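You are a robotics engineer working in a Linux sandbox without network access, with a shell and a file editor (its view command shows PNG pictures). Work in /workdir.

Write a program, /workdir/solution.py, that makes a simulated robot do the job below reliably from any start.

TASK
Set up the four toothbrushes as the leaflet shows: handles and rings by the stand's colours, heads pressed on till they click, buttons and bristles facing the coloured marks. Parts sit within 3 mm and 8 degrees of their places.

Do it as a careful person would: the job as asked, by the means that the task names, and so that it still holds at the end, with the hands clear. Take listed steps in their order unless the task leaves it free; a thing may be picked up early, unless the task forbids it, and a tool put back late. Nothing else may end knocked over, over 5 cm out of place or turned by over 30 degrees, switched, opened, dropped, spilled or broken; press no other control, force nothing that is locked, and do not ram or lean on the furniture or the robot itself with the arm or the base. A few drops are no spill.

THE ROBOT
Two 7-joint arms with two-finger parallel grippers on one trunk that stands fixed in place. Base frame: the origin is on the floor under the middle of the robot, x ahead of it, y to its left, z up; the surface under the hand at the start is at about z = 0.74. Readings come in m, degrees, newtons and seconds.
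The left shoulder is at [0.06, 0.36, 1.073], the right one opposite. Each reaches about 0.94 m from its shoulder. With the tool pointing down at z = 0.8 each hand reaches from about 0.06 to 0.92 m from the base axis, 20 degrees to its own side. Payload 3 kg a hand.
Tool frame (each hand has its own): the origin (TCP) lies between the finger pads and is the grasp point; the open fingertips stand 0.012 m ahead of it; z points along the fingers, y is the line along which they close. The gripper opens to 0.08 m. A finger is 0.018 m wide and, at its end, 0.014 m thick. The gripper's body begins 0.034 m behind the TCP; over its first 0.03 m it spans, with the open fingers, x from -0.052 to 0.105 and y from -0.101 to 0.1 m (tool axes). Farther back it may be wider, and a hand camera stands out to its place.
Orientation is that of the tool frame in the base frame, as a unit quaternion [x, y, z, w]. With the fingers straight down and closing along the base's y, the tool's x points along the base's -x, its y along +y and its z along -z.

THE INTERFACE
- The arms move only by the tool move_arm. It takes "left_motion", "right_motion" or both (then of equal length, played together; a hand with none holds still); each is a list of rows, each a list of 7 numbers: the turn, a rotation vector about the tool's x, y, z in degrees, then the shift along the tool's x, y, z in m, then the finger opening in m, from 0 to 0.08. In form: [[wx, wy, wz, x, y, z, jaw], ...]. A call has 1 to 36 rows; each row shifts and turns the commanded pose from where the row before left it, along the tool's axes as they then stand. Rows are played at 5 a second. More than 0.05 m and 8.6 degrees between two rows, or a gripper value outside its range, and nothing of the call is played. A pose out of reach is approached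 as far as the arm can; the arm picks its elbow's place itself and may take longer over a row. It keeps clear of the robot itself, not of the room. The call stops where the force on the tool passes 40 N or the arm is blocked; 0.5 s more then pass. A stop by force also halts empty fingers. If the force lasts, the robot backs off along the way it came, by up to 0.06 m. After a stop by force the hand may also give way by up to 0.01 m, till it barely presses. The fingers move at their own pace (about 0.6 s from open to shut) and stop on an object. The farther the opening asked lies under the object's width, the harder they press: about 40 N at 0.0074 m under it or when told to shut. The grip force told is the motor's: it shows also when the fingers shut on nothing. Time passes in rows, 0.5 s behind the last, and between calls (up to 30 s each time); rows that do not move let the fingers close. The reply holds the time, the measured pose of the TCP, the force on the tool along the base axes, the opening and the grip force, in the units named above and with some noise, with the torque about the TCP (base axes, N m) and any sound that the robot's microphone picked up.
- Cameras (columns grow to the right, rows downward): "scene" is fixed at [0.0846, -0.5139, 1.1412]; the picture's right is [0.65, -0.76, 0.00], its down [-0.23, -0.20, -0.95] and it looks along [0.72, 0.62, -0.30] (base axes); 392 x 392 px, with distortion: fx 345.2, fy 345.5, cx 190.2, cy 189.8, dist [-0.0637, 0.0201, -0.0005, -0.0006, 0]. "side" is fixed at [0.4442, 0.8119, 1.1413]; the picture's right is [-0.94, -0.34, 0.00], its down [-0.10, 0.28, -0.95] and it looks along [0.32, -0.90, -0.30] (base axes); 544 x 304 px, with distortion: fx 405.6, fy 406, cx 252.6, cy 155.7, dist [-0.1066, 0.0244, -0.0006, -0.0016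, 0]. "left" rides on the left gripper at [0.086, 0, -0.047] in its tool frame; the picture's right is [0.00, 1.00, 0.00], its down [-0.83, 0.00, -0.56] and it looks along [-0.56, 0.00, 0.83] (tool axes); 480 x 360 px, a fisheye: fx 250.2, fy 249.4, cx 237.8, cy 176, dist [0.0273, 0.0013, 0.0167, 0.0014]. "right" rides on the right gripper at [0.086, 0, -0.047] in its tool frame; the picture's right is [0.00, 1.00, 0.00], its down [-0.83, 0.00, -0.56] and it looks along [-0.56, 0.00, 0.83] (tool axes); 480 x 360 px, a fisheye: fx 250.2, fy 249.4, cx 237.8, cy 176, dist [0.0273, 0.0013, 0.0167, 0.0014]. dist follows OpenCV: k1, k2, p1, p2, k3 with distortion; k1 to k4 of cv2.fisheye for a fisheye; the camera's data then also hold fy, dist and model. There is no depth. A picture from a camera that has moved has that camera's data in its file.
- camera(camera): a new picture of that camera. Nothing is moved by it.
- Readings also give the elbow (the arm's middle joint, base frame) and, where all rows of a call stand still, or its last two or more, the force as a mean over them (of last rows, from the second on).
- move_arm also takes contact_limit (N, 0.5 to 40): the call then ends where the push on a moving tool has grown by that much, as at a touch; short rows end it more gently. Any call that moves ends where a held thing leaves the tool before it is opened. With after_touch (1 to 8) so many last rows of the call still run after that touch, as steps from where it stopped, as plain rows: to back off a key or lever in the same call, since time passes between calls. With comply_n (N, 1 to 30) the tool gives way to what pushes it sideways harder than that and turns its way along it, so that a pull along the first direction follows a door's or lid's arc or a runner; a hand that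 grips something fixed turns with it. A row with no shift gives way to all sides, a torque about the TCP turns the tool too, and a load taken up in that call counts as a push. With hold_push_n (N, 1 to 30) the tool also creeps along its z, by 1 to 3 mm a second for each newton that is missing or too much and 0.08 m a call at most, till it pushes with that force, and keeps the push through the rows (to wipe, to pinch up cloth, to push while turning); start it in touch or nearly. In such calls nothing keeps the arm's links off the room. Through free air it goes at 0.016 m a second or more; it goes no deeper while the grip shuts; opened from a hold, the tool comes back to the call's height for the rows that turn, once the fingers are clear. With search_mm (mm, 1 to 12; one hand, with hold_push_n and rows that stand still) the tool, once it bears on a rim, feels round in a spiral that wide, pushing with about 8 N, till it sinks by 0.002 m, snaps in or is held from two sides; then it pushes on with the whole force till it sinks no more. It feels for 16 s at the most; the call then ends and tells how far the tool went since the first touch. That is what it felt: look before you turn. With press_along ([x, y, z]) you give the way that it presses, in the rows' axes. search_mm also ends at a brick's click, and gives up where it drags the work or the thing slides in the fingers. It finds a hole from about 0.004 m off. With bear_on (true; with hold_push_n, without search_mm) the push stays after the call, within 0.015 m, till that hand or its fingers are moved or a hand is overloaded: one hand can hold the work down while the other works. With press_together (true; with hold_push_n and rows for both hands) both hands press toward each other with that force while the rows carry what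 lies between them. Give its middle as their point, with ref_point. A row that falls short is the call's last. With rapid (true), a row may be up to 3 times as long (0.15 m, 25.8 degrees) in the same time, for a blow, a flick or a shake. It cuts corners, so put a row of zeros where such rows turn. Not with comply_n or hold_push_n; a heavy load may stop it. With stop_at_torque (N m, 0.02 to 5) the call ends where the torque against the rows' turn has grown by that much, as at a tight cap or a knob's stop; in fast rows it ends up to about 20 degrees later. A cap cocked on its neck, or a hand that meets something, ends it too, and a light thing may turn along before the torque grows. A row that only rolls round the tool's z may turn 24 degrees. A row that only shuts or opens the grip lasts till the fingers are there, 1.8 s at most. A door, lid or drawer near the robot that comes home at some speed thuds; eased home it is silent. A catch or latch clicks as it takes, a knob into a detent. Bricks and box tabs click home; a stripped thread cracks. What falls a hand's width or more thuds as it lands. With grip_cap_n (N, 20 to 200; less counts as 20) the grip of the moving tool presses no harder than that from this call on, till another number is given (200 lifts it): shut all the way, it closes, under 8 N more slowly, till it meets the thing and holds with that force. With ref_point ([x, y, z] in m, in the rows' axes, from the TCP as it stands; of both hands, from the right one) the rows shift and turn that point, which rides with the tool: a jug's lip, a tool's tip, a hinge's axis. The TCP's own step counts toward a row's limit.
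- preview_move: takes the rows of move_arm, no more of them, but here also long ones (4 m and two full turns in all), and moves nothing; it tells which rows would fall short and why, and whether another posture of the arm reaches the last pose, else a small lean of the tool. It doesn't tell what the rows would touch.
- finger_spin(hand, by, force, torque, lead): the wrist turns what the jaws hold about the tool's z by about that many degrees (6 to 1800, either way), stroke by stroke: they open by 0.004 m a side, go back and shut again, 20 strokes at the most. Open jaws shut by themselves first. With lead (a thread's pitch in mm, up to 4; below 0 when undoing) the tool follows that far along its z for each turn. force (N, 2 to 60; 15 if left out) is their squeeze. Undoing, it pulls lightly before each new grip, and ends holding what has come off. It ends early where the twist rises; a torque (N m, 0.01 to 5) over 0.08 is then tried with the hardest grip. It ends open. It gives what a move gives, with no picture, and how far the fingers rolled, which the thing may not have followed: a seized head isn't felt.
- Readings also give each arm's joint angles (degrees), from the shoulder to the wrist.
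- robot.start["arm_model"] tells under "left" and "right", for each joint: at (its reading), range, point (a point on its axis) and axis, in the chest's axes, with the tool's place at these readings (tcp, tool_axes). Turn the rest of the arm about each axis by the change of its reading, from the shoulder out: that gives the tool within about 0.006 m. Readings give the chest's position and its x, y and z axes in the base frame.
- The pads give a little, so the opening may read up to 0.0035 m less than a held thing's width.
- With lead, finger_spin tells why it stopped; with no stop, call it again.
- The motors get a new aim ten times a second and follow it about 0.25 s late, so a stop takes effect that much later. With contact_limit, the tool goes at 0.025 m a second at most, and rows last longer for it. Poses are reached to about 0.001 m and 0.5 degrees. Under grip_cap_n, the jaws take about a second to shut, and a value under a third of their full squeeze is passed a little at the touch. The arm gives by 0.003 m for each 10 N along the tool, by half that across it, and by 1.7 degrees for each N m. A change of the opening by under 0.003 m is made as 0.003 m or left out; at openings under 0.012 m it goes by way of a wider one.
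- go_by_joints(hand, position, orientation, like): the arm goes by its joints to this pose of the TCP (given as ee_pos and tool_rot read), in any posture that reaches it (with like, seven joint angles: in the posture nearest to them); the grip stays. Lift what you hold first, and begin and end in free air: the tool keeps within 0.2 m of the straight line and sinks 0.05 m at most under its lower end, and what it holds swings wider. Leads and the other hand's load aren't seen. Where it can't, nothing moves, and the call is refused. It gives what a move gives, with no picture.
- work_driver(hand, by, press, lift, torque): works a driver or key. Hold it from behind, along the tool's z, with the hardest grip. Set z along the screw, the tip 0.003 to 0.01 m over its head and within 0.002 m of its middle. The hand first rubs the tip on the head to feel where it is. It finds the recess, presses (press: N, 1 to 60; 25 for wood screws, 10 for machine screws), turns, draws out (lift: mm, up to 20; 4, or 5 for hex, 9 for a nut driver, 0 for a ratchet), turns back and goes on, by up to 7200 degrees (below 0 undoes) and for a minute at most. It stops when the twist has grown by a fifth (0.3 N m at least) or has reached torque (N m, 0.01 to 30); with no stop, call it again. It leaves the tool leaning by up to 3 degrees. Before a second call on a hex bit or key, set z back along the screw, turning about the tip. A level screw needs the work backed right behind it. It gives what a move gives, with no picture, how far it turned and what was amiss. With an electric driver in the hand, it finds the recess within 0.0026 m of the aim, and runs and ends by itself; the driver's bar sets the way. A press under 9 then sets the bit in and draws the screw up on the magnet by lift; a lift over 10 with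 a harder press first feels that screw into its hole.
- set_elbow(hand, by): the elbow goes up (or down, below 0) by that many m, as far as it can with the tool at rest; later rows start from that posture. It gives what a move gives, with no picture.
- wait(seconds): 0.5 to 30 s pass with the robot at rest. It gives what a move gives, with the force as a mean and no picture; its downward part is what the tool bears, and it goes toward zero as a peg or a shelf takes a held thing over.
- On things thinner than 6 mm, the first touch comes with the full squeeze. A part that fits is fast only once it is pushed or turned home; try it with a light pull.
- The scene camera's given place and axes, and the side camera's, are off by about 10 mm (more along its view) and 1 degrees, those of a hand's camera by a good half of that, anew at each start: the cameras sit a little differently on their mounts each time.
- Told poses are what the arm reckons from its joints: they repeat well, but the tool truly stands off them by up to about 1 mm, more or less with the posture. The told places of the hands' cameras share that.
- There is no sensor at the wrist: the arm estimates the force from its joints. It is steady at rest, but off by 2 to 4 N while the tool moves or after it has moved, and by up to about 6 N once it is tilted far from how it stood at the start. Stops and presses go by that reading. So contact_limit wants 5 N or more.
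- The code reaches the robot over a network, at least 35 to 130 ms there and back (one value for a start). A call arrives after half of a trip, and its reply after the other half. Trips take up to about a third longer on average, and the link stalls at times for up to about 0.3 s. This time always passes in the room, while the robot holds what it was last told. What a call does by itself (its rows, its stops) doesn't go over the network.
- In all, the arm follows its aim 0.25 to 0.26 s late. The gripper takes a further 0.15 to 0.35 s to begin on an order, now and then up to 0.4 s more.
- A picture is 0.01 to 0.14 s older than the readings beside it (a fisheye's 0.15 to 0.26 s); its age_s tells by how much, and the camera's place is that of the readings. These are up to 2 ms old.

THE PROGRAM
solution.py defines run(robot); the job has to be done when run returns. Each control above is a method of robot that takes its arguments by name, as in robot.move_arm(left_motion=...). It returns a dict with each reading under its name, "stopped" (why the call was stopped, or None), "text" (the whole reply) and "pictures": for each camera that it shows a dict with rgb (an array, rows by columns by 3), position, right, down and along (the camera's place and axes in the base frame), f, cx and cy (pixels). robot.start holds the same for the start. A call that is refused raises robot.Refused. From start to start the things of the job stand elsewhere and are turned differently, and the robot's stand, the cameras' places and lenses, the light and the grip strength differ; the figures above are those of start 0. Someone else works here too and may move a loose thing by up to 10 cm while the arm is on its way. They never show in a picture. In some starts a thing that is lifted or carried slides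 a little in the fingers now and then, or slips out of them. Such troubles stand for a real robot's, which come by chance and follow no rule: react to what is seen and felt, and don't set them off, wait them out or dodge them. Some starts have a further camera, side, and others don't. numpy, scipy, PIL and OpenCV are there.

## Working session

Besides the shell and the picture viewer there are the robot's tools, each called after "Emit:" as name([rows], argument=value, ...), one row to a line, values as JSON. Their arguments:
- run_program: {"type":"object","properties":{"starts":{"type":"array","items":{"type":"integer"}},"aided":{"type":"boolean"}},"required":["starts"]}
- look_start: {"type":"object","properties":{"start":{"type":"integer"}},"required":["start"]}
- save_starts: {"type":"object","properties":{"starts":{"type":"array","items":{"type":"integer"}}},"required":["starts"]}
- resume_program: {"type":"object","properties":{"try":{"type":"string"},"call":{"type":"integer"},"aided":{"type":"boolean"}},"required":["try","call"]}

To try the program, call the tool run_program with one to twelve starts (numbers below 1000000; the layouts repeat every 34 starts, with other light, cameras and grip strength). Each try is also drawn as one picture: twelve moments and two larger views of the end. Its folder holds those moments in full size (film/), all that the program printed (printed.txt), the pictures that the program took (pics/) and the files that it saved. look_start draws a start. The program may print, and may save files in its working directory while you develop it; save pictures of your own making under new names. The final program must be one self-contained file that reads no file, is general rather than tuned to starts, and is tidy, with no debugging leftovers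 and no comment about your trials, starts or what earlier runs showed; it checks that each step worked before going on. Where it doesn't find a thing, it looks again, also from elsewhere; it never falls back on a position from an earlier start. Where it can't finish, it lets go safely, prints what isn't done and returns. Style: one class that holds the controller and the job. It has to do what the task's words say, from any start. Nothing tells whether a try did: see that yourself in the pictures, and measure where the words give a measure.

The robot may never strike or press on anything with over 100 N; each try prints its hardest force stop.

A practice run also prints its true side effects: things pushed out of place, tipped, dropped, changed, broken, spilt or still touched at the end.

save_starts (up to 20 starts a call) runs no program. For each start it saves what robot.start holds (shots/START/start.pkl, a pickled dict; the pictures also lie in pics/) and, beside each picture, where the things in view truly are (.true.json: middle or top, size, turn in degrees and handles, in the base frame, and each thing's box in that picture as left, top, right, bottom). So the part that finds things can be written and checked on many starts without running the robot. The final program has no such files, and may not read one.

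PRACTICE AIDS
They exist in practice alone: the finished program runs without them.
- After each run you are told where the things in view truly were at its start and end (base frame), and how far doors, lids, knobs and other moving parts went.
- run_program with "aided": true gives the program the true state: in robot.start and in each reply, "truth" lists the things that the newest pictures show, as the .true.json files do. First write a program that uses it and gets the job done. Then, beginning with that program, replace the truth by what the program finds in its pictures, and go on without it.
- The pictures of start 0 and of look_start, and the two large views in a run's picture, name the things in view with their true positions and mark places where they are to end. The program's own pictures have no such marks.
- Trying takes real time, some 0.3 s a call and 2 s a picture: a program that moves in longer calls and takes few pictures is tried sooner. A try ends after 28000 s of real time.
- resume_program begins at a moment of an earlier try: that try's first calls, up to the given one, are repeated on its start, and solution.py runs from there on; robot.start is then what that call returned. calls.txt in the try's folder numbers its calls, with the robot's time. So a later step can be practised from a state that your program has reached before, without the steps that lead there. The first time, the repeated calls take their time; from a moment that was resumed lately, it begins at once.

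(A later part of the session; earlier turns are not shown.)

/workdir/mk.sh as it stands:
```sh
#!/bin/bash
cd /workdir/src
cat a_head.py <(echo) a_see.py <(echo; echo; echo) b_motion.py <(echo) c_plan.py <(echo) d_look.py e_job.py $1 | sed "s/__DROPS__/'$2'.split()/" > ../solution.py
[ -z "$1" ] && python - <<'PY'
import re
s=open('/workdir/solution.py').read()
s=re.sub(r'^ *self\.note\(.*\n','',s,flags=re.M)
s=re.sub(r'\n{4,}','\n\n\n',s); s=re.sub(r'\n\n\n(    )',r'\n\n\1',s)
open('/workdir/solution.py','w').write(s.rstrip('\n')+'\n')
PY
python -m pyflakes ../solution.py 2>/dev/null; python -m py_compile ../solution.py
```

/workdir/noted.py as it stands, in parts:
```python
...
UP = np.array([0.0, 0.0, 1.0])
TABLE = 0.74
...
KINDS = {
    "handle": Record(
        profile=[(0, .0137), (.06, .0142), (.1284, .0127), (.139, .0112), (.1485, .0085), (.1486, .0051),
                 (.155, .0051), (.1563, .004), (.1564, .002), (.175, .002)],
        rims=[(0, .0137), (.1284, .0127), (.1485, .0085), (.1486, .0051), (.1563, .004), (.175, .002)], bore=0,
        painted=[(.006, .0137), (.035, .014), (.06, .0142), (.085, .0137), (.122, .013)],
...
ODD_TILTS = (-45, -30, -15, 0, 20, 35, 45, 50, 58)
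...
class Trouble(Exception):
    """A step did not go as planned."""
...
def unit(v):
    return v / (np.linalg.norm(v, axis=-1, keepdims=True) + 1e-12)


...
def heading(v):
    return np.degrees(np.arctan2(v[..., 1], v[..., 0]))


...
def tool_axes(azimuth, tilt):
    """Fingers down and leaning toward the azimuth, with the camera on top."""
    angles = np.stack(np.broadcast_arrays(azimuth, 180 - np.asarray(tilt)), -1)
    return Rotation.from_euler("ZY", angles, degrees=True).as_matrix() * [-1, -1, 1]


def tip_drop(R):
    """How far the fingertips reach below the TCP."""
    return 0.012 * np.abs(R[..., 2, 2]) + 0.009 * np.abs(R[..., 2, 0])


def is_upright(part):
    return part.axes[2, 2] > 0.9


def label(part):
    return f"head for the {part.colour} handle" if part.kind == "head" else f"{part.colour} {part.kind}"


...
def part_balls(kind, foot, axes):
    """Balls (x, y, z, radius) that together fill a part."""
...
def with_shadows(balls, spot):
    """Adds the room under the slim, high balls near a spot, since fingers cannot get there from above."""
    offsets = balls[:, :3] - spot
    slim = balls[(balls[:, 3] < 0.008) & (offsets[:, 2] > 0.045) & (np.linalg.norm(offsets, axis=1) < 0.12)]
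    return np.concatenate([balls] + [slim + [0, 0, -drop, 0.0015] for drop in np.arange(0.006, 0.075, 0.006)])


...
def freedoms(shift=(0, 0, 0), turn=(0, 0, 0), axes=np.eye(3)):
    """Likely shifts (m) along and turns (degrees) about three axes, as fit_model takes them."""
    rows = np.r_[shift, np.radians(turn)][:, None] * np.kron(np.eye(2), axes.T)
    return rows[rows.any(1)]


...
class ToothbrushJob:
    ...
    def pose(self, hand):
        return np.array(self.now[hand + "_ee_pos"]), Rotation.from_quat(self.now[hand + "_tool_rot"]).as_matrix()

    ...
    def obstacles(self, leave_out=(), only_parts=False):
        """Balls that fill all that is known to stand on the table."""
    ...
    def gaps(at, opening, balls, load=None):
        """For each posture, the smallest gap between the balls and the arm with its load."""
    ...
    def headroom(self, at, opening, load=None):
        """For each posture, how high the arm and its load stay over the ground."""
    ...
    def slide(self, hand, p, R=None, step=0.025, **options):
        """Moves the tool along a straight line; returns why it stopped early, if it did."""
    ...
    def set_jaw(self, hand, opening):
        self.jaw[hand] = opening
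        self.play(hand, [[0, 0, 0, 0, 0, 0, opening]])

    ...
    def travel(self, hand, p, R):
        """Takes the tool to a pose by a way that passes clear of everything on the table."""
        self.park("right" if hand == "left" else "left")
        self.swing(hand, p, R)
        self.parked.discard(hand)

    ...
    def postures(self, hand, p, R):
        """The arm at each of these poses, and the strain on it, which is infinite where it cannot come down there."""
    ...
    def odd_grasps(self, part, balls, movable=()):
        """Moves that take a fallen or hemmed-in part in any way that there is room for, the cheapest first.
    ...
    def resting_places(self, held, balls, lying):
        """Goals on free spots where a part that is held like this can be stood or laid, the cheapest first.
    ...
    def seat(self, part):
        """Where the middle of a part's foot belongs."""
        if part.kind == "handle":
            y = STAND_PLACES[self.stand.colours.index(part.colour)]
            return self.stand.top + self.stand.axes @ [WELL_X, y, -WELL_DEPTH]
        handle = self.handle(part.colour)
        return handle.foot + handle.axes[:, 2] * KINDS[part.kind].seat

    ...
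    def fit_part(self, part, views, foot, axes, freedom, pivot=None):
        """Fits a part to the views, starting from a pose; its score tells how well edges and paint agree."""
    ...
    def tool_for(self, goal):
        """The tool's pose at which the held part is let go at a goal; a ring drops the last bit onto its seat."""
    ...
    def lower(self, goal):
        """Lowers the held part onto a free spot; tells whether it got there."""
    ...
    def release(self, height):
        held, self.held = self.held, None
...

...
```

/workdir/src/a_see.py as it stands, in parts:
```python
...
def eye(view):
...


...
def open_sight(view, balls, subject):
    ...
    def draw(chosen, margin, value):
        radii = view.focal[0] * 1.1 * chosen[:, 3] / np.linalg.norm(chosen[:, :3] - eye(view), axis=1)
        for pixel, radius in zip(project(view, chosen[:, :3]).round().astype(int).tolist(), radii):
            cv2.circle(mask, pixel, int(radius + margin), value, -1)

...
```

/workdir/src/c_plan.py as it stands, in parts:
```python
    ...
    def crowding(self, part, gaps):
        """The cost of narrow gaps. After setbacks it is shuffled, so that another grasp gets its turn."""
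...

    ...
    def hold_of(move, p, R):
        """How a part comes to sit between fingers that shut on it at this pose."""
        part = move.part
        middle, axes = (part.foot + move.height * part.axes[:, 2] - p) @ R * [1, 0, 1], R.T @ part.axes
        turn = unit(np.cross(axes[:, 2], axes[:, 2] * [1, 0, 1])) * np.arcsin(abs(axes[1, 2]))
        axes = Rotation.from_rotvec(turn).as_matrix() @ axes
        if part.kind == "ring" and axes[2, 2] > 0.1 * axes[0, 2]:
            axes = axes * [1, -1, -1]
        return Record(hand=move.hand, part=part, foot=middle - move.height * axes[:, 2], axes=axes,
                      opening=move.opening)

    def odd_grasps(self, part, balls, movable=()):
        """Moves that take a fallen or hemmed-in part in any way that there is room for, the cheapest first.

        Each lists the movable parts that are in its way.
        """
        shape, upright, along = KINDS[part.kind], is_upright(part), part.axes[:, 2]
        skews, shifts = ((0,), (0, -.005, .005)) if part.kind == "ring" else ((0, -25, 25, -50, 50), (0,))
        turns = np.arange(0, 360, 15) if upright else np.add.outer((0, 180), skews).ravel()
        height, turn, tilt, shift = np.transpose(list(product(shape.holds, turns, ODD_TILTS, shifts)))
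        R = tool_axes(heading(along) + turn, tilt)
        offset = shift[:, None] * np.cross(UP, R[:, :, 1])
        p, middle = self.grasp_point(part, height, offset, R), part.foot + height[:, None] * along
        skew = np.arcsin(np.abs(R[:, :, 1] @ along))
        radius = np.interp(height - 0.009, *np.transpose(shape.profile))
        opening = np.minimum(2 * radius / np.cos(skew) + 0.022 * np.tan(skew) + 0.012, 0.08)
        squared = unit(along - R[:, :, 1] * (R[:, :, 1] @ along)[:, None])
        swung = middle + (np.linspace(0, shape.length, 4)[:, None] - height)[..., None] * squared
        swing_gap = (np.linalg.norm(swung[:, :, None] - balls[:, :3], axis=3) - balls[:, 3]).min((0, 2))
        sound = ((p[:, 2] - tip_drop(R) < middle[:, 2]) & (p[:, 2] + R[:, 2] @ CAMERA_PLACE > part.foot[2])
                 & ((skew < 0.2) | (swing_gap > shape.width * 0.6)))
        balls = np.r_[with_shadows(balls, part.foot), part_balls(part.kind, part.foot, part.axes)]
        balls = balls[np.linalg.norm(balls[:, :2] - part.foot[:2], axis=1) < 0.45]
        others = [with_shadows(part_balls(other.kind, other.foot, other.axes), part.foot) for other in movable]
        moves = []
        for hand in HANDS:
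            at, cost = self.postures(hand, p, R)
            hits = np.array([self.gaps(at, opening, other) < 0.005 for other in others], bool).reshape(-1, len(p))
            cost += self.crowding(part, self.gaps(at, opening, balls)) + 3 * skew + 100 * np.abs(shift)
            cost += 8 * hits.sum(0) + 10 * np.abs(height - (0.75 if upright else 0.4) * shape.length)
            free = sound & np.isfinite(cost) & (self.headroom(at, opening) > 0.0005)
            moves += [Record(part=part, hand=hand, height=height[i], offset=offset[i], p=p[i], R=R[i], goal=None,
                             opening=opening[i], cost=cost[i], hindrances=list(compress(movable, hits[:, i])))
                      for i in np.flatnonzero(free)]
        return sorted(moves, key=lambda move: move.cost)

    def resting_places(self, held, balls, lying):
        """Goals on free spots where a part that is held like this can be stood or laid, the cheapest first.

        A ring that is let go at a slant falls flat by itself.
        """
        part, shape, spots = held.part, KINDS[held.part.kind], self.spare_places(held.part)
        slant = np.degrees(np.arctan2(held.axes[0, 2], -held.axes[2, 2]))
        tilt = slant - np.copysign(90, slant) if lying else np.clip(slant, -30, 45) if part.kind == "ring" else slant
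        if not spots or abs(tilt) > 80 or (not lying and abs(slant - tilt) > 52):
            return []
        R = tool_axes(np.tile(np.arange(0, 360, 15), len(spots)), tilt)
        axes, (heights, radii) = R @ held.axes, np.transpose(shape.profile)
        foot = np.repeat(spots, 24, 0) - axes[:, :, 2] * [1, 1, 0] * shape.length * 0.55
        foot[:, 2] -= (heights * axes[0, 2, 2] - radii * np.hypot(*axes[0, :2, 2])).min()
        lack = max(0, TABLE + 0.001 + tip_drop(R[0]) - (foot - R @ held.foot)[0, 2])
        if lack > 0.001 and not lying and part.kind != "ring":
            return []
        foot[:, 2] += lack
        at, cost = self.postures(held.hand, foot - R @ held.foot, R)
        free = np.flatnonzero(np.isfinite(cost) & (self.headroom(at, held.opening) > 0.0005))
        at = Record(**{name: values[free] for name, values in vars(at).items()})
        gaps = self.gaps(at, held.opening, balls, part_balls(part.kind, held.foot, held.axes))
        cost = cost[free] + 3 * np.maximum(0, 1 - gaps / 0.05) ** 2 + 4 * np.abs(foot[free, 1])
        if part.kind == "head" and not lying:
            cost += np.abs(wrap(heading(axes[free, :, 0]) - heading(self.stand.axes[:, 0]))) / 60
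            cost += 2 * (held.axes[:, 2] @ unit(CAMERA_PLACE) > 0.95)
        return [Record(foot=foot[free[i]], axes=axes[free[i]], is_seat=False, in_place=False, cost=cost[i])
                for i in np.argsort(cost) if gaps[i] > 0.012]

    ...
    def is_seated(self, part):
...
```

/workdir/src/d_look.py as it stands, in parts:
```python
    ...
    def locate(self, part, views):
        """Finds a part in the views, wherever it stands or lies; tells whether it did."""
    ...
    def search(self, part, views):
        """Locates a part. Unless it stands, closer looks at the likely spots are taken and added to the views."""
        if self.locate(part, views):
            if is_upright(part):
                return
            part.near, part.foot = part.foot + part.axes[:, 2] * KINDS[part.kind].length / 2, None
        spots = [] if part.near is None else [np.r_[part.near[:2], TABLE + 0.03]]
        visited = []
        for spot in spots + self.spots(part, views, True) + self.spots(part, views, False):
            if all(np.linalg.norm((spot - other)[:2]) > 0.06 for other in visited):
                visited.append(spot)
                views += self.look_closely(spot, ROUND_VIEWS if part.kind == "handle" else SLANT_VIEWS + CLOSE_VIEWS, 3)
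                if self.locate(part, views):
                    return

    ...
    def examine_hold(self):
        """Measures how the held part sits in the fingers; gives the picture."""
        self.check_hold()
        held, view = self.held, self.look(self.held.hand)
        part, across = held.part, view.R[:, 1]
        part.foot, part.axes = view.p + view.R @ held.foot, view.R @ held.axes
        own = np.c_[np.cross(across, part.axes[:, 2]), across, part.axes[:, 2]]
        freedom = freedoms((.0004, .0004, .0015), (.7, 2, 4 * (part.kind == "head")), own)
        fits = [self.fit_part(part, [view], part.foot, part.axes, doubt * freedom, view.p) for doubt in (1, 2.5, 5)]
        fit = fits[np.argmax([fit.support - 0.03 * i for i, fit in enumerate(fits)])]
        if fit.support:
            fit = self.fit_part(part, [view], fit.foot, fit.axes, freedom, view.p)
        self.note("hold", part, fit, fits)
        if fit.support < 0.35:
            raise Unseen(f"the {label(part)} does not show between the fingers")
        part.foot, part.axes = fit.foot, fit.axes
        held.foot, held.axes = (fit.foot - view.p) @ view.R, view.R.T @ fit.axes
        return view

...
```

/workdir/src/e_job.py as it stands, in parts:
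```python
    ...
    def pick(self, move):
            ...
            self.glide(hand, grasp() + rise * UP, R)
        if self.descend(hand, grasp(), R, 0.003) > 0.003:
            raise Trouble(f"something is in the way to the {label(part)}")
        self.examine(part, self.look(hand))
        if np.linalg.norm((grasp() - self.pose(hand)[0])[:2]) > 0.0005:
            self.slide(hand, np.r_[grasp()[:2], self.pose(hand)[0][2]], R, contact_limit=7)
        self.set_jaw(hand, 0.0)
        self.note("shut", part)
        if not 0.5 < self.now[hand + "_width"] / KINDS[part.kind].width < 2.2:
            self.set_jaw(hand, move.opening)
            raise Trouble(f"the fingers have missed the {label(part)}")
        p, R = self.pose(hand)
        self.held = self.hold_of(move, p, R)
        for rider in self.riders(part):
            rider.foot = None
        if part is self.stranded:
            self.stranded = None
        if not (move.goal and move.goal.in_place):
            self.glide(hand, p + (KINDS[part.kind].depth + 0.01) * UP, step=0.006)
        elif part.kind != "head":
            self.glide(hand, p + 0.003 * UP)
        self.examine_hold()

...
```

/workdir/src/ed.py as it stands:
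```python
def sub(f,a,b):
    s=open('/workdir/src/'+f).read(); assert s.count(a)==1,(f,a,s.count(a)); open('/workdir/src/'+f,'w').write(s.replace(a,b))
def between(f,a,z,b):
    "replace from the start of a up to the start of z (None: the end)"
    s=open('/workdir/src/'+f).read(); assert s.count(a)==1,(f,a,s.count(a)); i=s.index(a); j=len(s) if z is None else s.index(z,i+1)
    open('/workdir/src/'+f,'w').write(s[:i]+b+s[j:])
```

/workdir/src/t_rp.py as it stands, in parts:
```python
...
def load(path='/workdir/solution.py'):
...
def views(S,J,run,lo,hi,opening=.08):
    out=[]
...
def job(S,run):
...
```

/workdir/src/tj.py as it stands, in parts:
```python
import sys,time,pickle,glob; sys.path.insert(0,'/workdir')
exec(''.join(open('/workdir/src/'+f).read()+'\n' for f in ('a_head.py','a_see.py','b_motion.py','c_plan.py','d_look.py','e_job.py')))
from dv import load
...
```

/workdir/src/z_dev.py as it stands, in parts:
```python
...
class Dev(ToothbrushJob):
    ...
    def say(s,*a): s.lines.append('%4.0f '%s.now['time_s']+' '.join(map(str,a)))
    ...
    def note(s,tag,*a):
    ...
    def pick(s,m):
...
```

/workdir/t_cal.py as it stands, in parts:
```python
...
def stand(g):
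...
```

```bash
cd /workdir/src; python - <<'E'
from ed import *
sub('d_look.py','''        """Locates a part. Unless it stands, closer looks at the likely spots are taken and added to the views."""
        if self.locate(part, views):
            if is_upright(part):
                return
            part.near, part.foot = part.foot + part.axes[:, 2] * KINDS[part.kind].length / 2, None
''','''        """Locates a part. If it is missing, fallen or troublesome, closer looks are taken and added to the views."""
        if self.locate(part, views):
            if self.is_seated(part) or (is_upright(part) and not part.setbacks):
                return
            part.near = part.foot + part.axes[:, 2] * KINDS[part.kind].length / 2
            part.foot = part.foot if is_upright(part) else None
''')
sub('a_see.py','''        radii = view.focal[0] * 1.1 * chosen[:, 3] / np.linalg.norm(chosen[:, :3] - eye(view), axis=1)
''','''        distances = np.maximum(np.linalg.norm(chosen[:, :3] - eye(view), axis=1) - chosen[:, 3], 0.005)
        radii = view.focal[0] * 1.08 * chosen[:, 3] / distances
''')
sub('c_plan.py','''        turn = unit(np.cross(axes[:, 2], axes[:, 2] * [1, 0, 1])) * np.arcsin(abs(axes[1, 2]))
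        axes = Rotation.from_rotvec(turn).as_matrix() @ axes
''','''        endwise = abs(axes[1, 2]) > 0.9
        if not endwise:
            turn = unit(np.cross(axes[:, 2], axes[:, 2] * [1, 0, 1])) * np.arcsin(abs(axes[1, 2]))
            axes = Rotation.from_rotvec(turn).as_matrix() @ axes
''')
sub('c_plan.py','''                      opening=move.opening)

    def odd''','''                      opening=move.opening, endwise=endwise)

    def odd''')
sub('c_plan.py','''        Each lists the movable parts that are in its way.
''','''        A lying head may also be taken by its two ends. Each move lists the movable parts that are in its way.
''')
sub('c_plan.py','''        height, turn, tilt, shift = np.transpose(list(product(shape.holds, turns, ODD_TILTS, shifts)))
''','''        grasps = list(product(shape.holds, turns, ODD_TILTS, shifts))
        if part.kind == "head" and abs(along[2]) < 0.25:
            grasps += product([shape.length / 2], (90, 270), ODD_TILTS, (0, -.005, .005))
        height, turn, tilt, shift = np.transpose(grasps)
''')
sub('c_plan.py','''        skew = np.arcsin(np.abs(R[:, :, 1] @ along))
''','''        skew = np.arcsin(np.minimum(np.abs(R[:, :, 1] @ along), 0.999))
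        endwise = skew > 1.2
''')
sub('c_plan.py','''                 & ((skew < 0.2) | (swing_gap > shape.width * 0.6)))
        balls = np.r_[with_shadows(balls, part.foot), part_balls(part.kind, part.foot, part.axes)]
''','''                 & ((skew < 0.2) | endwise | (swing_gap > shape.width * 0.6)))
        balls, own = with_shadows(balls, part.foot), part_balls(part.kind, part.foot, part.axes)
''')
sub('c_plan.py','''            cost += self.crowding(part, self.gaps(at, opening, balls)) + 3 * skew + 100 * np.abs(shift)
''','''            gaps = np.minimum(self.gaps(at, opening, balls), self.gaps(at, opening, own) + 0.003 * endwise)
            cost += self.crowding(part, gaps) + 3 * skew + 100 * np.abs(shift)
''')
sub('c_plan.py','''        slant = np.degrees(np.arctan2(held.axes[0, 2], -held.axes[2, 2]))
''','''        slant = 90 if held.endwise else np.degrees(np.arctan2(held.axes[0, 2], -held.axes[2, 2]))
''')
sub('d_look.py','''        part, across = held.part, view.R[:, 1]
''','''        part, across = held.part, view.R[:, 0 if held.endwise else 1]
''')
sub('e_job.py','''        if not 0.5 < self.now[hand + "_width"] / KINDS[part.kind].width < 2.2:
            self.set_jaw(hand, move.opening)
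            raise Trouble(f"the fingers have missed the {label(part)}")
        p, R = self.pose(hand)
        self.held = self.hold_of(move, p, R)
''','''        p, R = self.pose(hand)
        hold, shape = self.hold_of(move, p, R), KINDS[part.kind]
        if not 0.5 < self.now[hand + "_width"] / (shape.length if hold.endwise else shape.width) < 2.2:
            self.set_jaw(hand, move.opening)
            raise Trouble(f"the fingers have missed the {label(part)}")
        self.held = hold
''')
sub('e_job.py','''p + (KINDS[part.kind].depth + 0.01) * UP, step=0.006)''','''p + (shape.depth + 0.01) * UP, step=0.006)''')
E
(for k in 1 2 3 4; do timeout 570 python t_mc.py head "range(34)" $k > /tmp/mc_new_$k.txt 2>&1 & done; wait); tail -n 12 /tmp/mc_new_*.txt
```

```text
==> /tmp/mc_new_1.txt <==
1 FAIL g [0.007 0.111 0.007] hd -47 NOWAYDOWN 1s
29 FAIL g [-0.009  0.01   0.007] hd -32 ohe> phe> bhe> 4s
30 FAIL o [ 0.119  0.385 -0.023] hd 173 phe> ghe> bhe> 5s
31 34

==> /tmp/mc_new_2.txt <==
6 FAIL g [-0.026 -0.051  0.007] hd 179 bhe> ohe> 5s
20 FAIL g [-0.056  0.142 -0.023] hd -143 phe> bhe> 5s
25 FAIL p [0.025 0.036 0.007] hd 144 bhe> ohe> pha^2 phe^4 pha^1 pha^1 pha^1 pha^1 pha^1 pha^2 35s
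31 34

==> /tmp/mc_new_3.txt <==
1 FAIL g [-0.022  0.013  0.007] hd -16 ohe> phe> 5s
16 FAIL b [-0.034 -0.042  0.007] hd -39 ohe> phe> ghe> 8s
17 FAIL b [-0.037  0.039  0.007] hd 59 ohe> ghe> phe> 8s
22 FAIL b [-0.013  0.162 -0.023] hd -55 ohe> phe> ghe> 7s
23 FAIL p [-0.033  0.005  0.007] hd -23  1s
30 FAIL g [-0.03   0.061  0.007] hd 0  1s
33 FAIL b [ 0.045  0.119 -0.023] hd -65  1s
27 34

==> /tmp/mc_new_4.txt <==
0 FAIL g [ 0.006 -0.052  0.007] hd -144 ohe> gha^2 ghe^4 gha^1 gha^1 gha^1 gha^1 gha^1 gha^1 27s
3 FAIL b [-0.062  0.155 -0.023] hd 3  1s
10 FAIL g [-0.025  0.096  0.007] hd -146  2s
11 FAIL p [-0.    -0.049  0.007] hd -144  1s
15 FAIL b [-0.083  0.034 -0.023] hd 140 ghe~ phe> ghe> 7s
20 FAIL b [ 0.004 -0.056  0.007] hd 158  2s
30 FAIL p [-0.037  0.027  0.007] hd 102 bhe> 3s
27 34
```

```bash
cd /workdir; cat > src/z_res.py <<'E'

_sv=Dev.survey
def survey(s):
    _sv(s)
    if not getattr(s,'once',0):
        s.once=1
        for p in s.parts: p.clicked=p.kind=='head' and s.is_seated(p)
Dev.survey=survey
E
./mk.sh "z_dev.py z_res.py" ""; sed -n 858,874p runs/041_start1016/calls.txt; cd src; cat > t_1017.py <<'E'
from t_rp import *
import subprocess
for path in ('/workdir/noted.py','/workdir/solution.py'):
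    S=load(path); run='041_start1017'; J=job(S,run); J.note=lambda *a:None
    for p in J.parts[:4]: p.foot=J.seat(p); p.axes=J.stand.axes
    V=views(S,J,run,1,80)
    for p in J.parts[4:]: J.locate(p,V)
    part=J.parts[7]; print(part.foot)
    for n in (322,330,430,485):
        v=views(S,J,run,n,n,.032)[0]; f=J.fit_part(part,[v],part.foot,part.axes,S.freedoms((.003,.003,0))); print(n,f.support)
E
python t_1017.py
```

```text
858 1300.0 s go_by_joints
859 1301.0 s go_by_joints
860 1303.0 s go_by_joints
861 1305.1 s go_by_joints
862 1306.2 s wait
863 1306.3 s camera
864 1309.8 s move_arm
865 1311.4 s move_arm
866 1312.2 s move_arm
867 1315.0 s go_by_joints
868 1318.4 s go_by_joints
869 1319.5 s wait
870 1319.7 s camera
871 1321.6 s go_by_joints
872 1322.7 s wait
873 1322.8 s camera
874 1328.5 s go_by_joints
[ 0.6605 -0.256   0.764 ]
322 0.7093767241322798
330 0.39562601518355855
430 0.2947813116662384
485 0.3306976862585876
[ 0.6605 -0.256   0.764 ]
322 0.7093767241322798
330 0
430 0
485 0
```

Emit:
resume_program(try="041_start1016", call=871, aided=true)

```text
start 1016: the program ran to its end; ended at 3269 s after 1112 calls; force stops 0; side effects: none; picture: runs/042_start1016/film.png
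truly, at the start (base frame, m): blue toothbrush handle middle [0.624, 0.157, 0.828], turned -95.0 degrees; blue marker ring middle [0.699, -0.246, 0.768], turned -122.0 degrees; green toothbrush handle middle [0.69, 0.289, 0.828], turned -163.0 degrees; green marker ring middle [0.751, -0.16, 0.768], turned -122.0 degrees; pink toothbrush handle middle [0.579, 0.3, 0.828], turned -101.0 degrees; pink marker ring middle [0.673, -0.288, 0.768], turned -122.0 degrees; orange toothbrush handle middle [0.875, 0.223, 0.828], turned -94.0 degrees; orange marker ring middle [0.725, -0.203, 0.768], turned -122.0 degrees; brush head middle [0.798, -0.188, 0.79], turned -142.0 degrees; brush head middle [0.771, -0.232, 0.79], turned -107.0 degrees; brush head middle [0.745, -0.274, 0.79], turned -122.0 degrees; brush head middle [0.719, -0.318, 0.79], turned -92.0 degrees; brush head board middle [0.736, -0.239, 0.754], turned -122.0 degrees; toothbrush charging stand middle [0.778, 0.05, 0.755], turned -90.0 degrees
truly, at the end (base frame, m): blue toothbrush handle middle [0.787, 0.136, 0.835], turned -92.0 degrees; blue marker ring middle [0.787, 0.136, 0.9], turned -112.0 degrees; green toothbrush handle middle [0.786, 0.079, 0.835], turned -90.0 degrees; green marker ring middle [0.786, 0.079, 0.9], turned -111.0 degrees; pink toothbrush handle middle [0.787, 0.02, 0.835], turned -90.0 degrees; pink marker ring middle [0.787, 0.02, 0.9], turned -116.0 degrees; orange toothbrush handle middle [0.786, -0.037, 0.835], turned -92.0 degrees; orange marker ring middle [0.786, -0.037, 0.9], turned -101.0 degrees; brush head middle [0.784, 0.079, 0.94], turned -89.0 degrees; brush head middle [0.785, 0.136, 0.94], turned -90.0 degrees; brush head middle [0.785, -0.037, 0.94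], turned -90.0 degrees; brush head middle [0.785, 0.02, 0.94], turned -91.0 degrees
Looking again: the fingers have missed the green ring.
Looking again: the fingers have missed the head for the pink handle.
Looking again: the head for the blue handle has slipped out of the fingers.
All four toothbrushes are set up.
moves 11 ['TROUBLE the fingers have missed the green ring', 'TROUBLE the fingers have missed the head for the pink handle', 'TROUBLE the head for the blue handle has slipped out of the finge']
```

```bash
cd /workdir; cut -c1-170 runs/042_start1016/dev.txt | grep -v 'locate\|button' | head -120
```

```text
1354 mount left 5 29.56956851817911
1391 mount right 5 19.671623466134296
1628 SURVEY bha:[-0.4 -0.2 0.0]/-1 gha:[0.5 0.3 0.0]/-0 pha:[0.8 -0.8 0.0]/0 oha:[0.2 -0.6 0.0]/-2 bri:[-0.1 0.2 -0.6]/0 pri:[0.3 -0.4 -0.7]/0 ori:[-0.1 -0.5 -0.7]/0 ghe:
1651 INSPECT bha:[-0.5 -0.3 0.0]/0 gha:[0.3 -0.2 0.0]/0 pha:[0.3 -1.1 0.0]/-1 oha:[-0.6 -0.5 0.0]/-3 bri:[-0.3 0.0 -0.7]/0 pri:[0.4 0.0 -0.6]/0 ori:[-0.0 -0.3 0.1]/0 ghe:
1651 MOVE green ring right tilt 58 az 0 h 0.0040 RESCUE open 0.029 cost 2.6 up -0.02 [0.748 0.085 0.777]
1672   40 examine sup 0.69 d [-8.0 0.8 -0.1] rot [-0.0 -0.4 -0.2] err [-42.2 6.4 -122.9] 
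1674   41 examine sup 0.84 d [-0.1 -0.2 -0.2] rot [-0.0 -0.7 0.2] err [-42.3 6.2 -123.1] 
1683   42 examine sup 0.53 d [0.1 -3.1 -1.1] rot [-0.0 0.3 -0.1] err [-42.2 3.0 -124.2] 
1686    shut z 0.7848 F [1.9 0.2 3.2] w 0.0 q [73 84 -56 80 2 -1 -106]
1687 TROUBLE the fingers have missed the green ring
1786 SURVEY bha:[-0.3 -0.1 0.0]/-1 gha:[0.6 0.2 0.0]/-0 pha:[0.9 -0.7 0.0]/0 oha:[0.1 -0.3 0.0]/-3 bri:[0.6 0.4 -1.0]/-0 gri:[-0.3 0.2 1.2]/0 pri:[-0.0 -0.1 -0.9]/0 ori:[
1807 INSPECT bha:[-0.4 -0.1 0.0]/-1 gha:[0.4 0.2 0.0]/-1 pha:[0.4 -0.7 0.0]/0 oha:[-0.4 -0.1 0.0]/-3 bri:[0.2 0.2 -0.8]/-0 gri:[-0.5 0.2 0.9]/0 pri:[0.6 -0.2 -1.1]/0 ori:
1807 MOVE orange head right tilt 0 az -112 h 0.0363 RESCUE open 0.080 cost 6.1 up 0.08 [0.667 -0.34 0.746]
1823   58 examine sup 0.89 d [0.2 0.3 -0.1] rot [20.8 -8.8 0.8] err [0.2 -0.7 0.6] yaw+14 TILT 87 
1825   59 examine sup 0.91 d [-0.2 0.4 -0.1] rot [-0.0 -0.3 -0.2] err [-0.0 -0.4 0.7] yaw+14 TILT 87 
1832   60 examine sup 0.90 d [0.4 0.3 0.7] rot [-1.0 1.5 -0.1] err [0.4 -0.2 0.7] yaw-3 TILT 87 
1835    shut z 0.7533 F [1.7 0.0 1.1] w 0.0719 q [2 44 -1 104 2 32 -68]
1837   61 hold sup 0.92 d [-0.1 0.0 0.1] rot  err [0.3 0.2 0.7] yaw-8 TILT 87 
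1837   setdown [0.638 -0.092 0.747] up 0.07 cost 0.6
1849   62 hold sup 0.90 d [-1.2 -0.4 -0.1] rot [1.7 -0.1 0.0] err [1.2 -0.5 -0.7] yaw-28 TILT 89 
1852   63 hold sup 0.90 d [-0.1 0.1 0.1] rot [-0.3 -1.5 0.3] err [1.4 -1.2 -1.1] yaw+17 TILT 87 
1856   letgo [0.6386 -0.092 0.7466] up 0.06 z 0.7539 F [0.5 0.4 1.8] w 0.0716
1956 SURVEY bha:[-0.4 -0.4 0.0]/-1 gha:[0.3 0.0 0.0]/-0 pha:[0.6 -0.9 0.0]/-0 oha:[-0.1 -0.5 0.0]/-2 bri:[-0.1 0.1 -0.1]/0 gri:[-0.4 0.2 1.8]/0 pri:[0.2 -0.1 -0.4]/0 ori:
1956 MOVE pink head left tilt 0 az -149 h 0.0080 RESCUE open 0.060 cost 5.3 up 0.04 [0.695 0.021 0.746]
1978   77 examine sup 0.96 d [-0.1 -0.9 -1.5] rot [1.2 0.8 0.2] err [-1.5 -1.7 -2.0] yaw-41 TILT 90 
1980   78 examine sup 0.97 d [0.1 0.1 -0.3] rot [-0.1 0.3 0.1] err [-1.3 -1.6 -2.2] yaw-37 TILT 90 
1989   79 examine sup 0.87 d [0.1 -0.2 1.7] rot [-4.4 -1.3 0.4] err [-1.3 -2.0 -2.2] yaw+47 TILT 90 
1991    shut z 0.7531 F [0.9 -2.5 0.3] w 0.0 q [28 55 0 83 0 43 59]
1992 TROUBLE the fingers have missed the head for the pink handle
2219 SURVEY bha:[-0.5 -0.4 0.0]/-2 gha:[0.3 -0.1 0.0]/-1 pha:[0.2 -1.0 0.0]/0 oha:[-0.4 -0.6 0.0]/-2 bri:[0.2 0.3 -0.8]/0 gri:[-0.1 0.3 0.8]/0 pri:[0.4 -0.3 -0.9]/0 ori:[
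2219 MOVE blue head left tilt 50 az 17 h 0.0350 RESCUE open 0.024 cost 1.6 up -0.00 [0.682 0.01 0.747]
2243   106 examine sup 0.96 d [0.2 0.7 -0.4] rot [0.8 0.6 0.1] err [-0.4 1.1 -0.2] yaw+93 TILT 90 
2245   107 examine sup 0.97 d [0.0 -0.2 0.4] rot [0.5 -0.0 -0.0] err [-0.4 0.9 0.1] yaw+93 TILT 90 
2252   108 examine sup 0.96 d [-0.0 0.1 -0.9] rot [-0.3 0.6 0.1] err [-0.4 0.9 -0.4] yaw+93 TILT 90 
2253    shut z 0.7557 F [0.9 -4.5 1.8] w 0.0099 q [85 72 -53 106 -3 4 -93]
2256   109 hold sup 0.83 d [-0.0 -0.2 0.8] rot [2.2 -0.7 -0.8] err [-0.3 0.6 -0.6] yaw+99 TILT 90 
2256   setdown [0.627 0.11 0.74] up 1.00 cost 1.9
2267   110 hold sup 0.88 d [1.6 1.3 0.1] rot [-0.5 -0.5 1.0] err [1.2 1.1 -0.1] yaw-2 
2269   111 hold sup 0.87 d [0.0 0.1 -0.1] rot [-0.3 0.4 0.0] err [1.5 1.8 -0.2] yaw-3 TILT 1 
2274   letgo [0.6271 0.11 0.7397] up 1.00 z 0.7744 F [-1.5 -1.8 6.0] w 0.0099
2428 SURVEY bha:[-0.7 -0.3 0.0]/-1 gha:[0.3 0.1 0.0]/-1 pha:[0.4 -0.7 0.0]/0 oha:[-0.0 -0.3 0.0]/-3 bri:[0.1 0.1 -0.4]/0 gri:[-0.1 0.3 0.8]/0 pri:[0.4 -0.3 -0.8]/0 ori:[-
2428 MOVE pink head right tilt -30 az -105 h 0.0490 RESCUE open 0.020 cost 1.5 up 0.07 [0.635 -0.093 0.747]
2448   131 examine sup 0.82 d [0.0 -0.4 0.4] rot [1.2 1.8 -0.2] err [0.1 -0.7 0.5] yaw-17 TILT 87 
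2450   132 examine sup 0.85 d [-0.1 0.2 -0.1] rot [0.3 0.7 -0.1] err [-0.1 -0.5 0.3] yaw-28 TILT 87 
2457   133 examine sup 0.84 d [0.1 1.4 0.3] rot [-0.3 -1.9 0.1] err [0.1 0.9 0.5] yaw+4 TILT 87 
2460    shut z 0.7566 F [0.4 -1.6 2.4] w 0.0087 q [-22 49 38 122 1 6 -74]
2463   134 hold sup 0.92 d [0.1 -0.7 -0.1] rot [-0.6 -1.7 -0.1] err [0.8 0.3 -0.2] yaw+33 TILT 87 
2463   setdown [0.627 -0.131 0.74] up 1.00 cost 4.4
2473   135 hold sup 0.84 d [-1.2 0.8 0.3] rot [0.7 0.9 -0.4] err [-0.5 0.5 -0.1] yaw-0 
2475   136 hold sup 0.86 d [-0.5 0.3 0.4] rot [0.3 0.4 -0.3] err [-1.0 0.7 0.6] yaw-0 TILT 1 
2480   letgo [0.6273 -0.1308 0.7406] up 1.00 z 0.7881 F [0.2 -1.1 1.8] w 0.0087
2609 SURVEY bha:[-0.2 -0.5 0.0]/-1 gha:[0.7 -0.1 0.0]/-0 pha:[0.7 -1.0 0.0]/0 oha:[0.1 -0.6 0.0]/-3 bri:[0.5 0.4 -1.1]/-0 gri:[-0.2 0.2 0.7]/-0 pri:[1.0 -0.3 -1.4]/-0 ori
2609 MOVE blue head left tilt 20 az -51 h 0.0510 turn 52 seat  [0.625 0.109 0.74]
2622   153 examine sup 0.86 d [0.4 -0.4 0.0] rot [0.0 0.0 3.8] err [-0.4 -0.6 0.3] yaw+1 
2625   154 examine sup 0.81 d [-0.2 -0.1 0.0] rot [0.0 0.0 -1.2] err [-0.5 -0.7 0.3] yaw-0 
2632   155 examine sup 0.75 d [-0.0 0.4 0.0] rot [0.0 0.0 0.3] err [-0.6 -0.3 0.3] yaw+0 
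2634    shut z 0.791 F [1.7 -1.8 2.0] w 0.0081 q [-9 41 28 120 -36 8 -186]
2636    !! stopped in row 5 (left hand): the held thing left the tool; the commanded pose is now the measured one
2637 TROUBLE the head for the blue handle has slipped out of the fingers
2757 SURVEY bha:[-0.3 -0.1 0.0]/-1 gha:[0.5 0.1 0.0]/-1 pha:[1.0 -0.9 0.0]/0 oha:[0.2 -0.5 0.0]/-3 bri:[0.4 0.2 -1.3]/0 gri:[0.2 0.2 0.5]/0 pri:[0.3 -0.2 -1.3]/0 ori:[0.0
2757 MOVE blue head right tilt 50 az -23 h 0.0350 RESCUE open 0.024 cost 1.8 up -0.03 [0.636 0.092 0.748]
2778   172 examine sup 0.89 d [1.1 0.2 0.0] rot [1.9 -1.5 0.3] err [-0.0 0.2 1.4] yaw+167 TILT 94 
2781   173 examine sup 0.89 d [-0.2 -0.2 -0.1] rot  err [-0.2 0.1 1.2] yaw+163 TILT 94 
2789   174 examine sup 0.95 d [0.3 0.2 -0.1] rot [-6.3 2.2 -0.2] err [0.1 0.3 0.9] yaw+111 TILT 94 
2791    shut z 0.7558 F [2.9 1.0 0.7] w 0.0099 q [86 70 -48 92 -13 26 -79]
2793   175 hold sup 0.89 d [-0.2 0.2 0.2] rot [0.3 0.3 0.3] err [-0.3 0.0 0.8] yaw+109 TILT 94 
2793   setdown [0.655 -0.039 0.747] up 0.00 cost 0.9
2800   176 hold sup 0.85 d [0.1 -0.1 1.3] rot [-0.3 -2.7 -0.5] err [0.8 -0.1 0.2] yaw+114 TILT 92 
2802   177 hold sup 0.83 d [0.0 0.0 0.4] rot [-0.5 -0.4 0.0] err [-0.2 0.6 0.4] yaw+93 TILT 89 
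2807   letgo [0.6554 -0.0384 0.7477] up -0.00 z 0.7567 F [-1.3 -0.2 3.0] w 0.0099
2929 SURVEY bha:[-0.6 -0.3 0.0]/-2 gha:[0.4 0.1 0.0]/-1 pha:[0.4 -0.8 0.0]/0 oha:[-0.0 -0.4 0.0]/-3 bri:[0.1 0.3 -0.7]/0 gri:[-0.1 0.3 0.4]/0 pri:[0.4 -0.3 -1.0]/-0 ori:[
2929 MOVE blue head right tilt 50 az -44 h 0.0490 RESCUE open 0.020 cost 2.1 up -0.05 [0.655 -0.038 0.748]
2938   194 examine sup 0.92 d [-0.0 -0.5 0.6] rot [0.1 0.3 -0.7] err [-0.2 0.4 1.4] yaw-171 TILT 94 
2940   195 examine sup 0.87 d [0.0 0.2 0.3] rot [-0.6 -0.3 0.1] err [-0.2 0.6 1.3] yaw-176 TILT 94 
2947   196 examine sup 0.84 d [0.0 0.2 0.0] rot [-0.5 -0.5 0.2] err [-0.3 0.7 0.9] yaw-177 TILT 94 
2950    shut z 0.7554 F [0.7 0.7 2.9] w 0.0077 q [80 65 -44 98 -17 36 -67]
2952   197 hold sup 0.88 d [-0.6 -0.1 1.3] rot [0.3 -2.6 -0.6] err [-0.2 0.3 0.4] yaw-158 TILT 94 
2952   setdown [0.627 -0.01 0.74] up 1.00 cost 1.2
2962   198 hold sup 0.78 d [3.5 -1.0 -0.1] rot [-1.3 -3.8 0.3] err [0.6 -0.4 0.2] yaw+1 TILT 1 
2965   199 hold sup 0.82 d [-1.4 0.5 0.1] rot [0.7 1.5 -0.2] err [-0.0 0.1 -0.3] yaw+0 TILT 3 
2970   letgo [0.6277 -0.01 0.7401] up 1.00 z 0.7887 F [0.3 1.4 3.1] w 0.0074
3090 SURVEY bha:[-0.6 -0.3 0.0]/-2 gha:[0.2 -0.1 0.0]/-1 pha:[0.3 -0.9 0.0]/1 oha:[-0.1 -0.6 0.0]/-2 bri:[0.3 0.1 -0.9]/0 gri:[-0.5 0.3 1.4]/0 pri:[0.5 -0.4 -0.9]/0 ori:[
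3090 MOVE pink head right tilt 20 az 4 h 0.0510 turn 27 seat  [0.629 -0.132 0.74]
3096   216 examine sup 0.94 d [0.1 0.3 0.0] rot [0.0 0.0 -0.4] err [0.6 0.4 0.3] yaw+0 
3099   217 examine sup 0.87 d [-0.3 0.1 0.0] rot  err [0.3 0.4 0.3] yaw+0 
3106   218 examine sup 0.78 d [-0.2 -0.2 0.0] rot [0.0 0.0 0.8] err [0.1 0.2 0.3] yaw+1 
3108    shut z 0.7911 F [2.1 2.1 2.9] w 0.0081 q [36 35 -13 124 -2 3 -156]
3111   219 hold sup 0.82 d [0.3 0.9 0.3] rot [1.2 -0.0 -0.7] err [0.1 0.2 0.7] yaw+1 TILT 1 
3114   220 hold sup 0.74 d [0.2 -0.0 0.0] rot  err [0.6 -0.1 0.5] yaw+1 
3114   220 host sup 0.77 d [1.0 1.4 0.9] rot  err [1.0 0.7 0.0] 
3114   220 host sup 0.60 d [1.4 1.0 0.0] rot  err [0.9 0.7 0.5] yaw+1 
3117   221 hold sup 0.80 d [-0.1 0.0 -0.1] rot [-0.0 0.0 -0.4] err [0.2 -0.2 -0.0] yaw+1 
3124    down [0.0 0.0 0.0] 6.3 z 0.9611 F [0.6 1.3 0.8] w 0.0081 q [26 47 2 70 -1 42 -184]
3125   222 hold sup 0.86 d [-0.5 -0.4 0.0] rot [-0.6 0.7 0.6] err [-0.2 0.6 0.6] yaw+1 TILT 1 
3128    press 14 z 0.9601 F [-0.5 1.6 13.4] w 0.0081
3130    !! heard: snap
3130    press 20 z 0.9549 F [-0.7 -0.2 17.4] w 0.0081
3133    press through z 0.9549 F [-1.5 -0.6 20.6] w 0.0081
3136    eased z 0.9552 F [0.0 1.1 5.2] w 0.0081
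3140   223 examine sup 0.76 d [0.3 0.0 0.0] rot [0.0 0.0 -1.3] err [0.5 0.8 0.3] yaw-0 
3140 MOVE orange head right tilt 30 az -6 h 0.0510 turn 32 seat  [0.747 -0.275 0.754]
3148   224 examine sup 0.96 d [0.0 0.2 0.0] rot [0.0 0.0 0.8] err [0.5 0.1 0.3] yaw+1 
3150   225 examine sup 0.86 d [-0.3 -0.1 0.0] rot [0.0 0.0 -1.2] err [0.3 -0.0 0.3] yaw-0 
3157   226 examine sup 0.77 d [-0.4 -0.1 0.0] rot [0.0 0.0 1.5] err [-0.1 -0.2 0.3] yaw+1 
3160    shut z 0.8051 F [-0.1 0.1 1.8] w 0.0084 q [20 43 -14 112 -7 -3 -155]
3162   227 hold sup 0.84 d [0.3 -0.9 0.7] rot [-1.2 0.2 -0.4] err [0.2 0.2 0.5] yaw-0 TILT 1 
3166   228 hold sup 0.83 d [-0.1 0.0 -0.2] rot [0.0 0.1 0.4] err [-0.0 0.1 0.9] yaw+0 
3166   228 host sup 0.78 d [1.3 1.1 -0.2] rot  err [0.1 0.9 0.0] 
3166   228 host sup 0.58 d [1.1 0.7 0.0] rot  err [0.2 -0.2 0.5] yaw-0 
3169   229 hold sup 0.83 d [0.0 -0.1 -0.0] rot  err [-0.3 -0.6 0.1] yaw+0 
3175    down [0.0 0.0 0.0] 6.0 z 0.9606 F [0.6 0.6 1.3] w 0.0084 q [19 39 5 89 -4 22 -179]
3177   230 hold sup 0.86 d [-0.0 0.2 0.0] rot [0.2 0.0 0.3] err [-0.3 -0.1 0.3] yaw+0 
3179    press 14 z 0.9602 F [-0.2 1.8 13.4] w 0.0081
3182    !! heard: snap
3182    press 20 z 0.9562 F [0.8 -0.4 17.5] w 0.0081
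3185    press through z 0.955 F [1.0 -1.0 19.6] w 0.0081
3188    eased z 0.9549 F [1.7 0.0 5.0] w 0.0081
3192   231 examine sup 0.78 d [0.5 0.7 0.0] rot [0.0 0.0 0.9] err [-0.0 0.4 0.3] yaw+1 TILT 1 
3192 MOVE blue head left tilt 30 az -35 h 0.0510 turn 19 seat  [0.627 -0.009 0.74]
3202   232 examine sup 0.84 d [-0.7 -0.4 0.0] rot [0.0 0.0 0.8] err [-0.7 -0.2 0.3] yaw-1 
```

```bash
cd /workdir; cat > src/z_edge.py <<'E'

_nm=Dev.next_move
def stage(s,m):
    part=m.part; P=ToothbrushJob
    P.pick(s,m); h=m.hand; g=s.resting_places(s.held,s.obstacles([part]),False)[0]
    p,R=s.tool_for(g); s.travel(h,p+.05*UP,R); R2=R@Rotation.from_euler('y',-25,degrees=True).as_matrix()
    s.slide(h,p+.012*UP,R2); part.near,part.foot=g.foot,None; s.release(.9); s.survey()
    for part in s.parts:
        if part.kind=='head' and part.foot is not None and not is_upright(part): break
    else: return s.say('STAGING: no lying head')
    balls=s.obstacles([part]); along=part.axes[:,2]
    ms=[x for x in s.odd_grasps(part,balls) if abs(x.R[:,1]@along)>.9 and x.offset.any()]
    if not ms: return s.say('STAGING: no endwise')
    s.note('move',ms[0]); P.pick(s,ms[0]); held=s.held; h=held.hand; load=part_balls('head',held.foot,held.axes)
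    which=s.rng.choice(['stand','stand','board']); edges=[]
    for name,slab in (('stand',s.stand),('board',s.board)):
        for ax,side,u in product((0,1),(-1,1),np.linspace(-.7,.7,5)):
            n=slab.axes[:,ax]*side; t=slab.axes[:,1-ax]
            edges.append((name!=which,s.rng.uniform(),name,slab.top*[1,1,0]+n*(slab.size[ax]/2+.0085)+t*u*(slab.size[1-ax]/2-.03)+(TABLE+.007)*UP,n))
    for _,_,name,c,n in sorted(edges,key=lambda e:e[:2]):
        for flip,tilt in product((0,180),(0,20,-15,35,-30)):
            R=tool_axes(heading(n)+flip,tilt); A=R@held.axes; foot=c-A[:,2]*.0363; p=foot-R@held.foot
            lack=max(0,TABLE+.001+tip_drop(R)-p[2]); p[2]+=lack; foot[2]+=lack
            at,cost=s.postures(h,p[None],R[None])
            if lack<.003 and A[:,0]@n>-.2 and A[2,0]>-.3 and cost[0]<4 and s.gaps(at,.08,balls)[0]>.001 and s.headroom(at,.08)[0]>.0003:
                try: s.lower(Record(foot=foot,axes=A,is_seat=False,in_place=False))
                except NoWay: continue
                s.say('STAGED along',name,((c-s.stand.top)@s.stand.axes).round(3).tolist()); print('staged along',name)
                part.near,part.foot=c,None; s.release(.86); return
    s.say('STAGING: no edge')
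def next_move(s):
    m=_nm(s)
    if m and m.part.kind=='head' and not getattr(s,'staged',0) and sum(p.clicked for p in s.parts)>=s.when['head']-1:
        s.staged=1; stage(s,m); raise Trouble('staged')
    return m
Dev.next_move=next_move
E
./mk.sh "z_dev.py z_edge.py" ""
```

```text
(no output)
```

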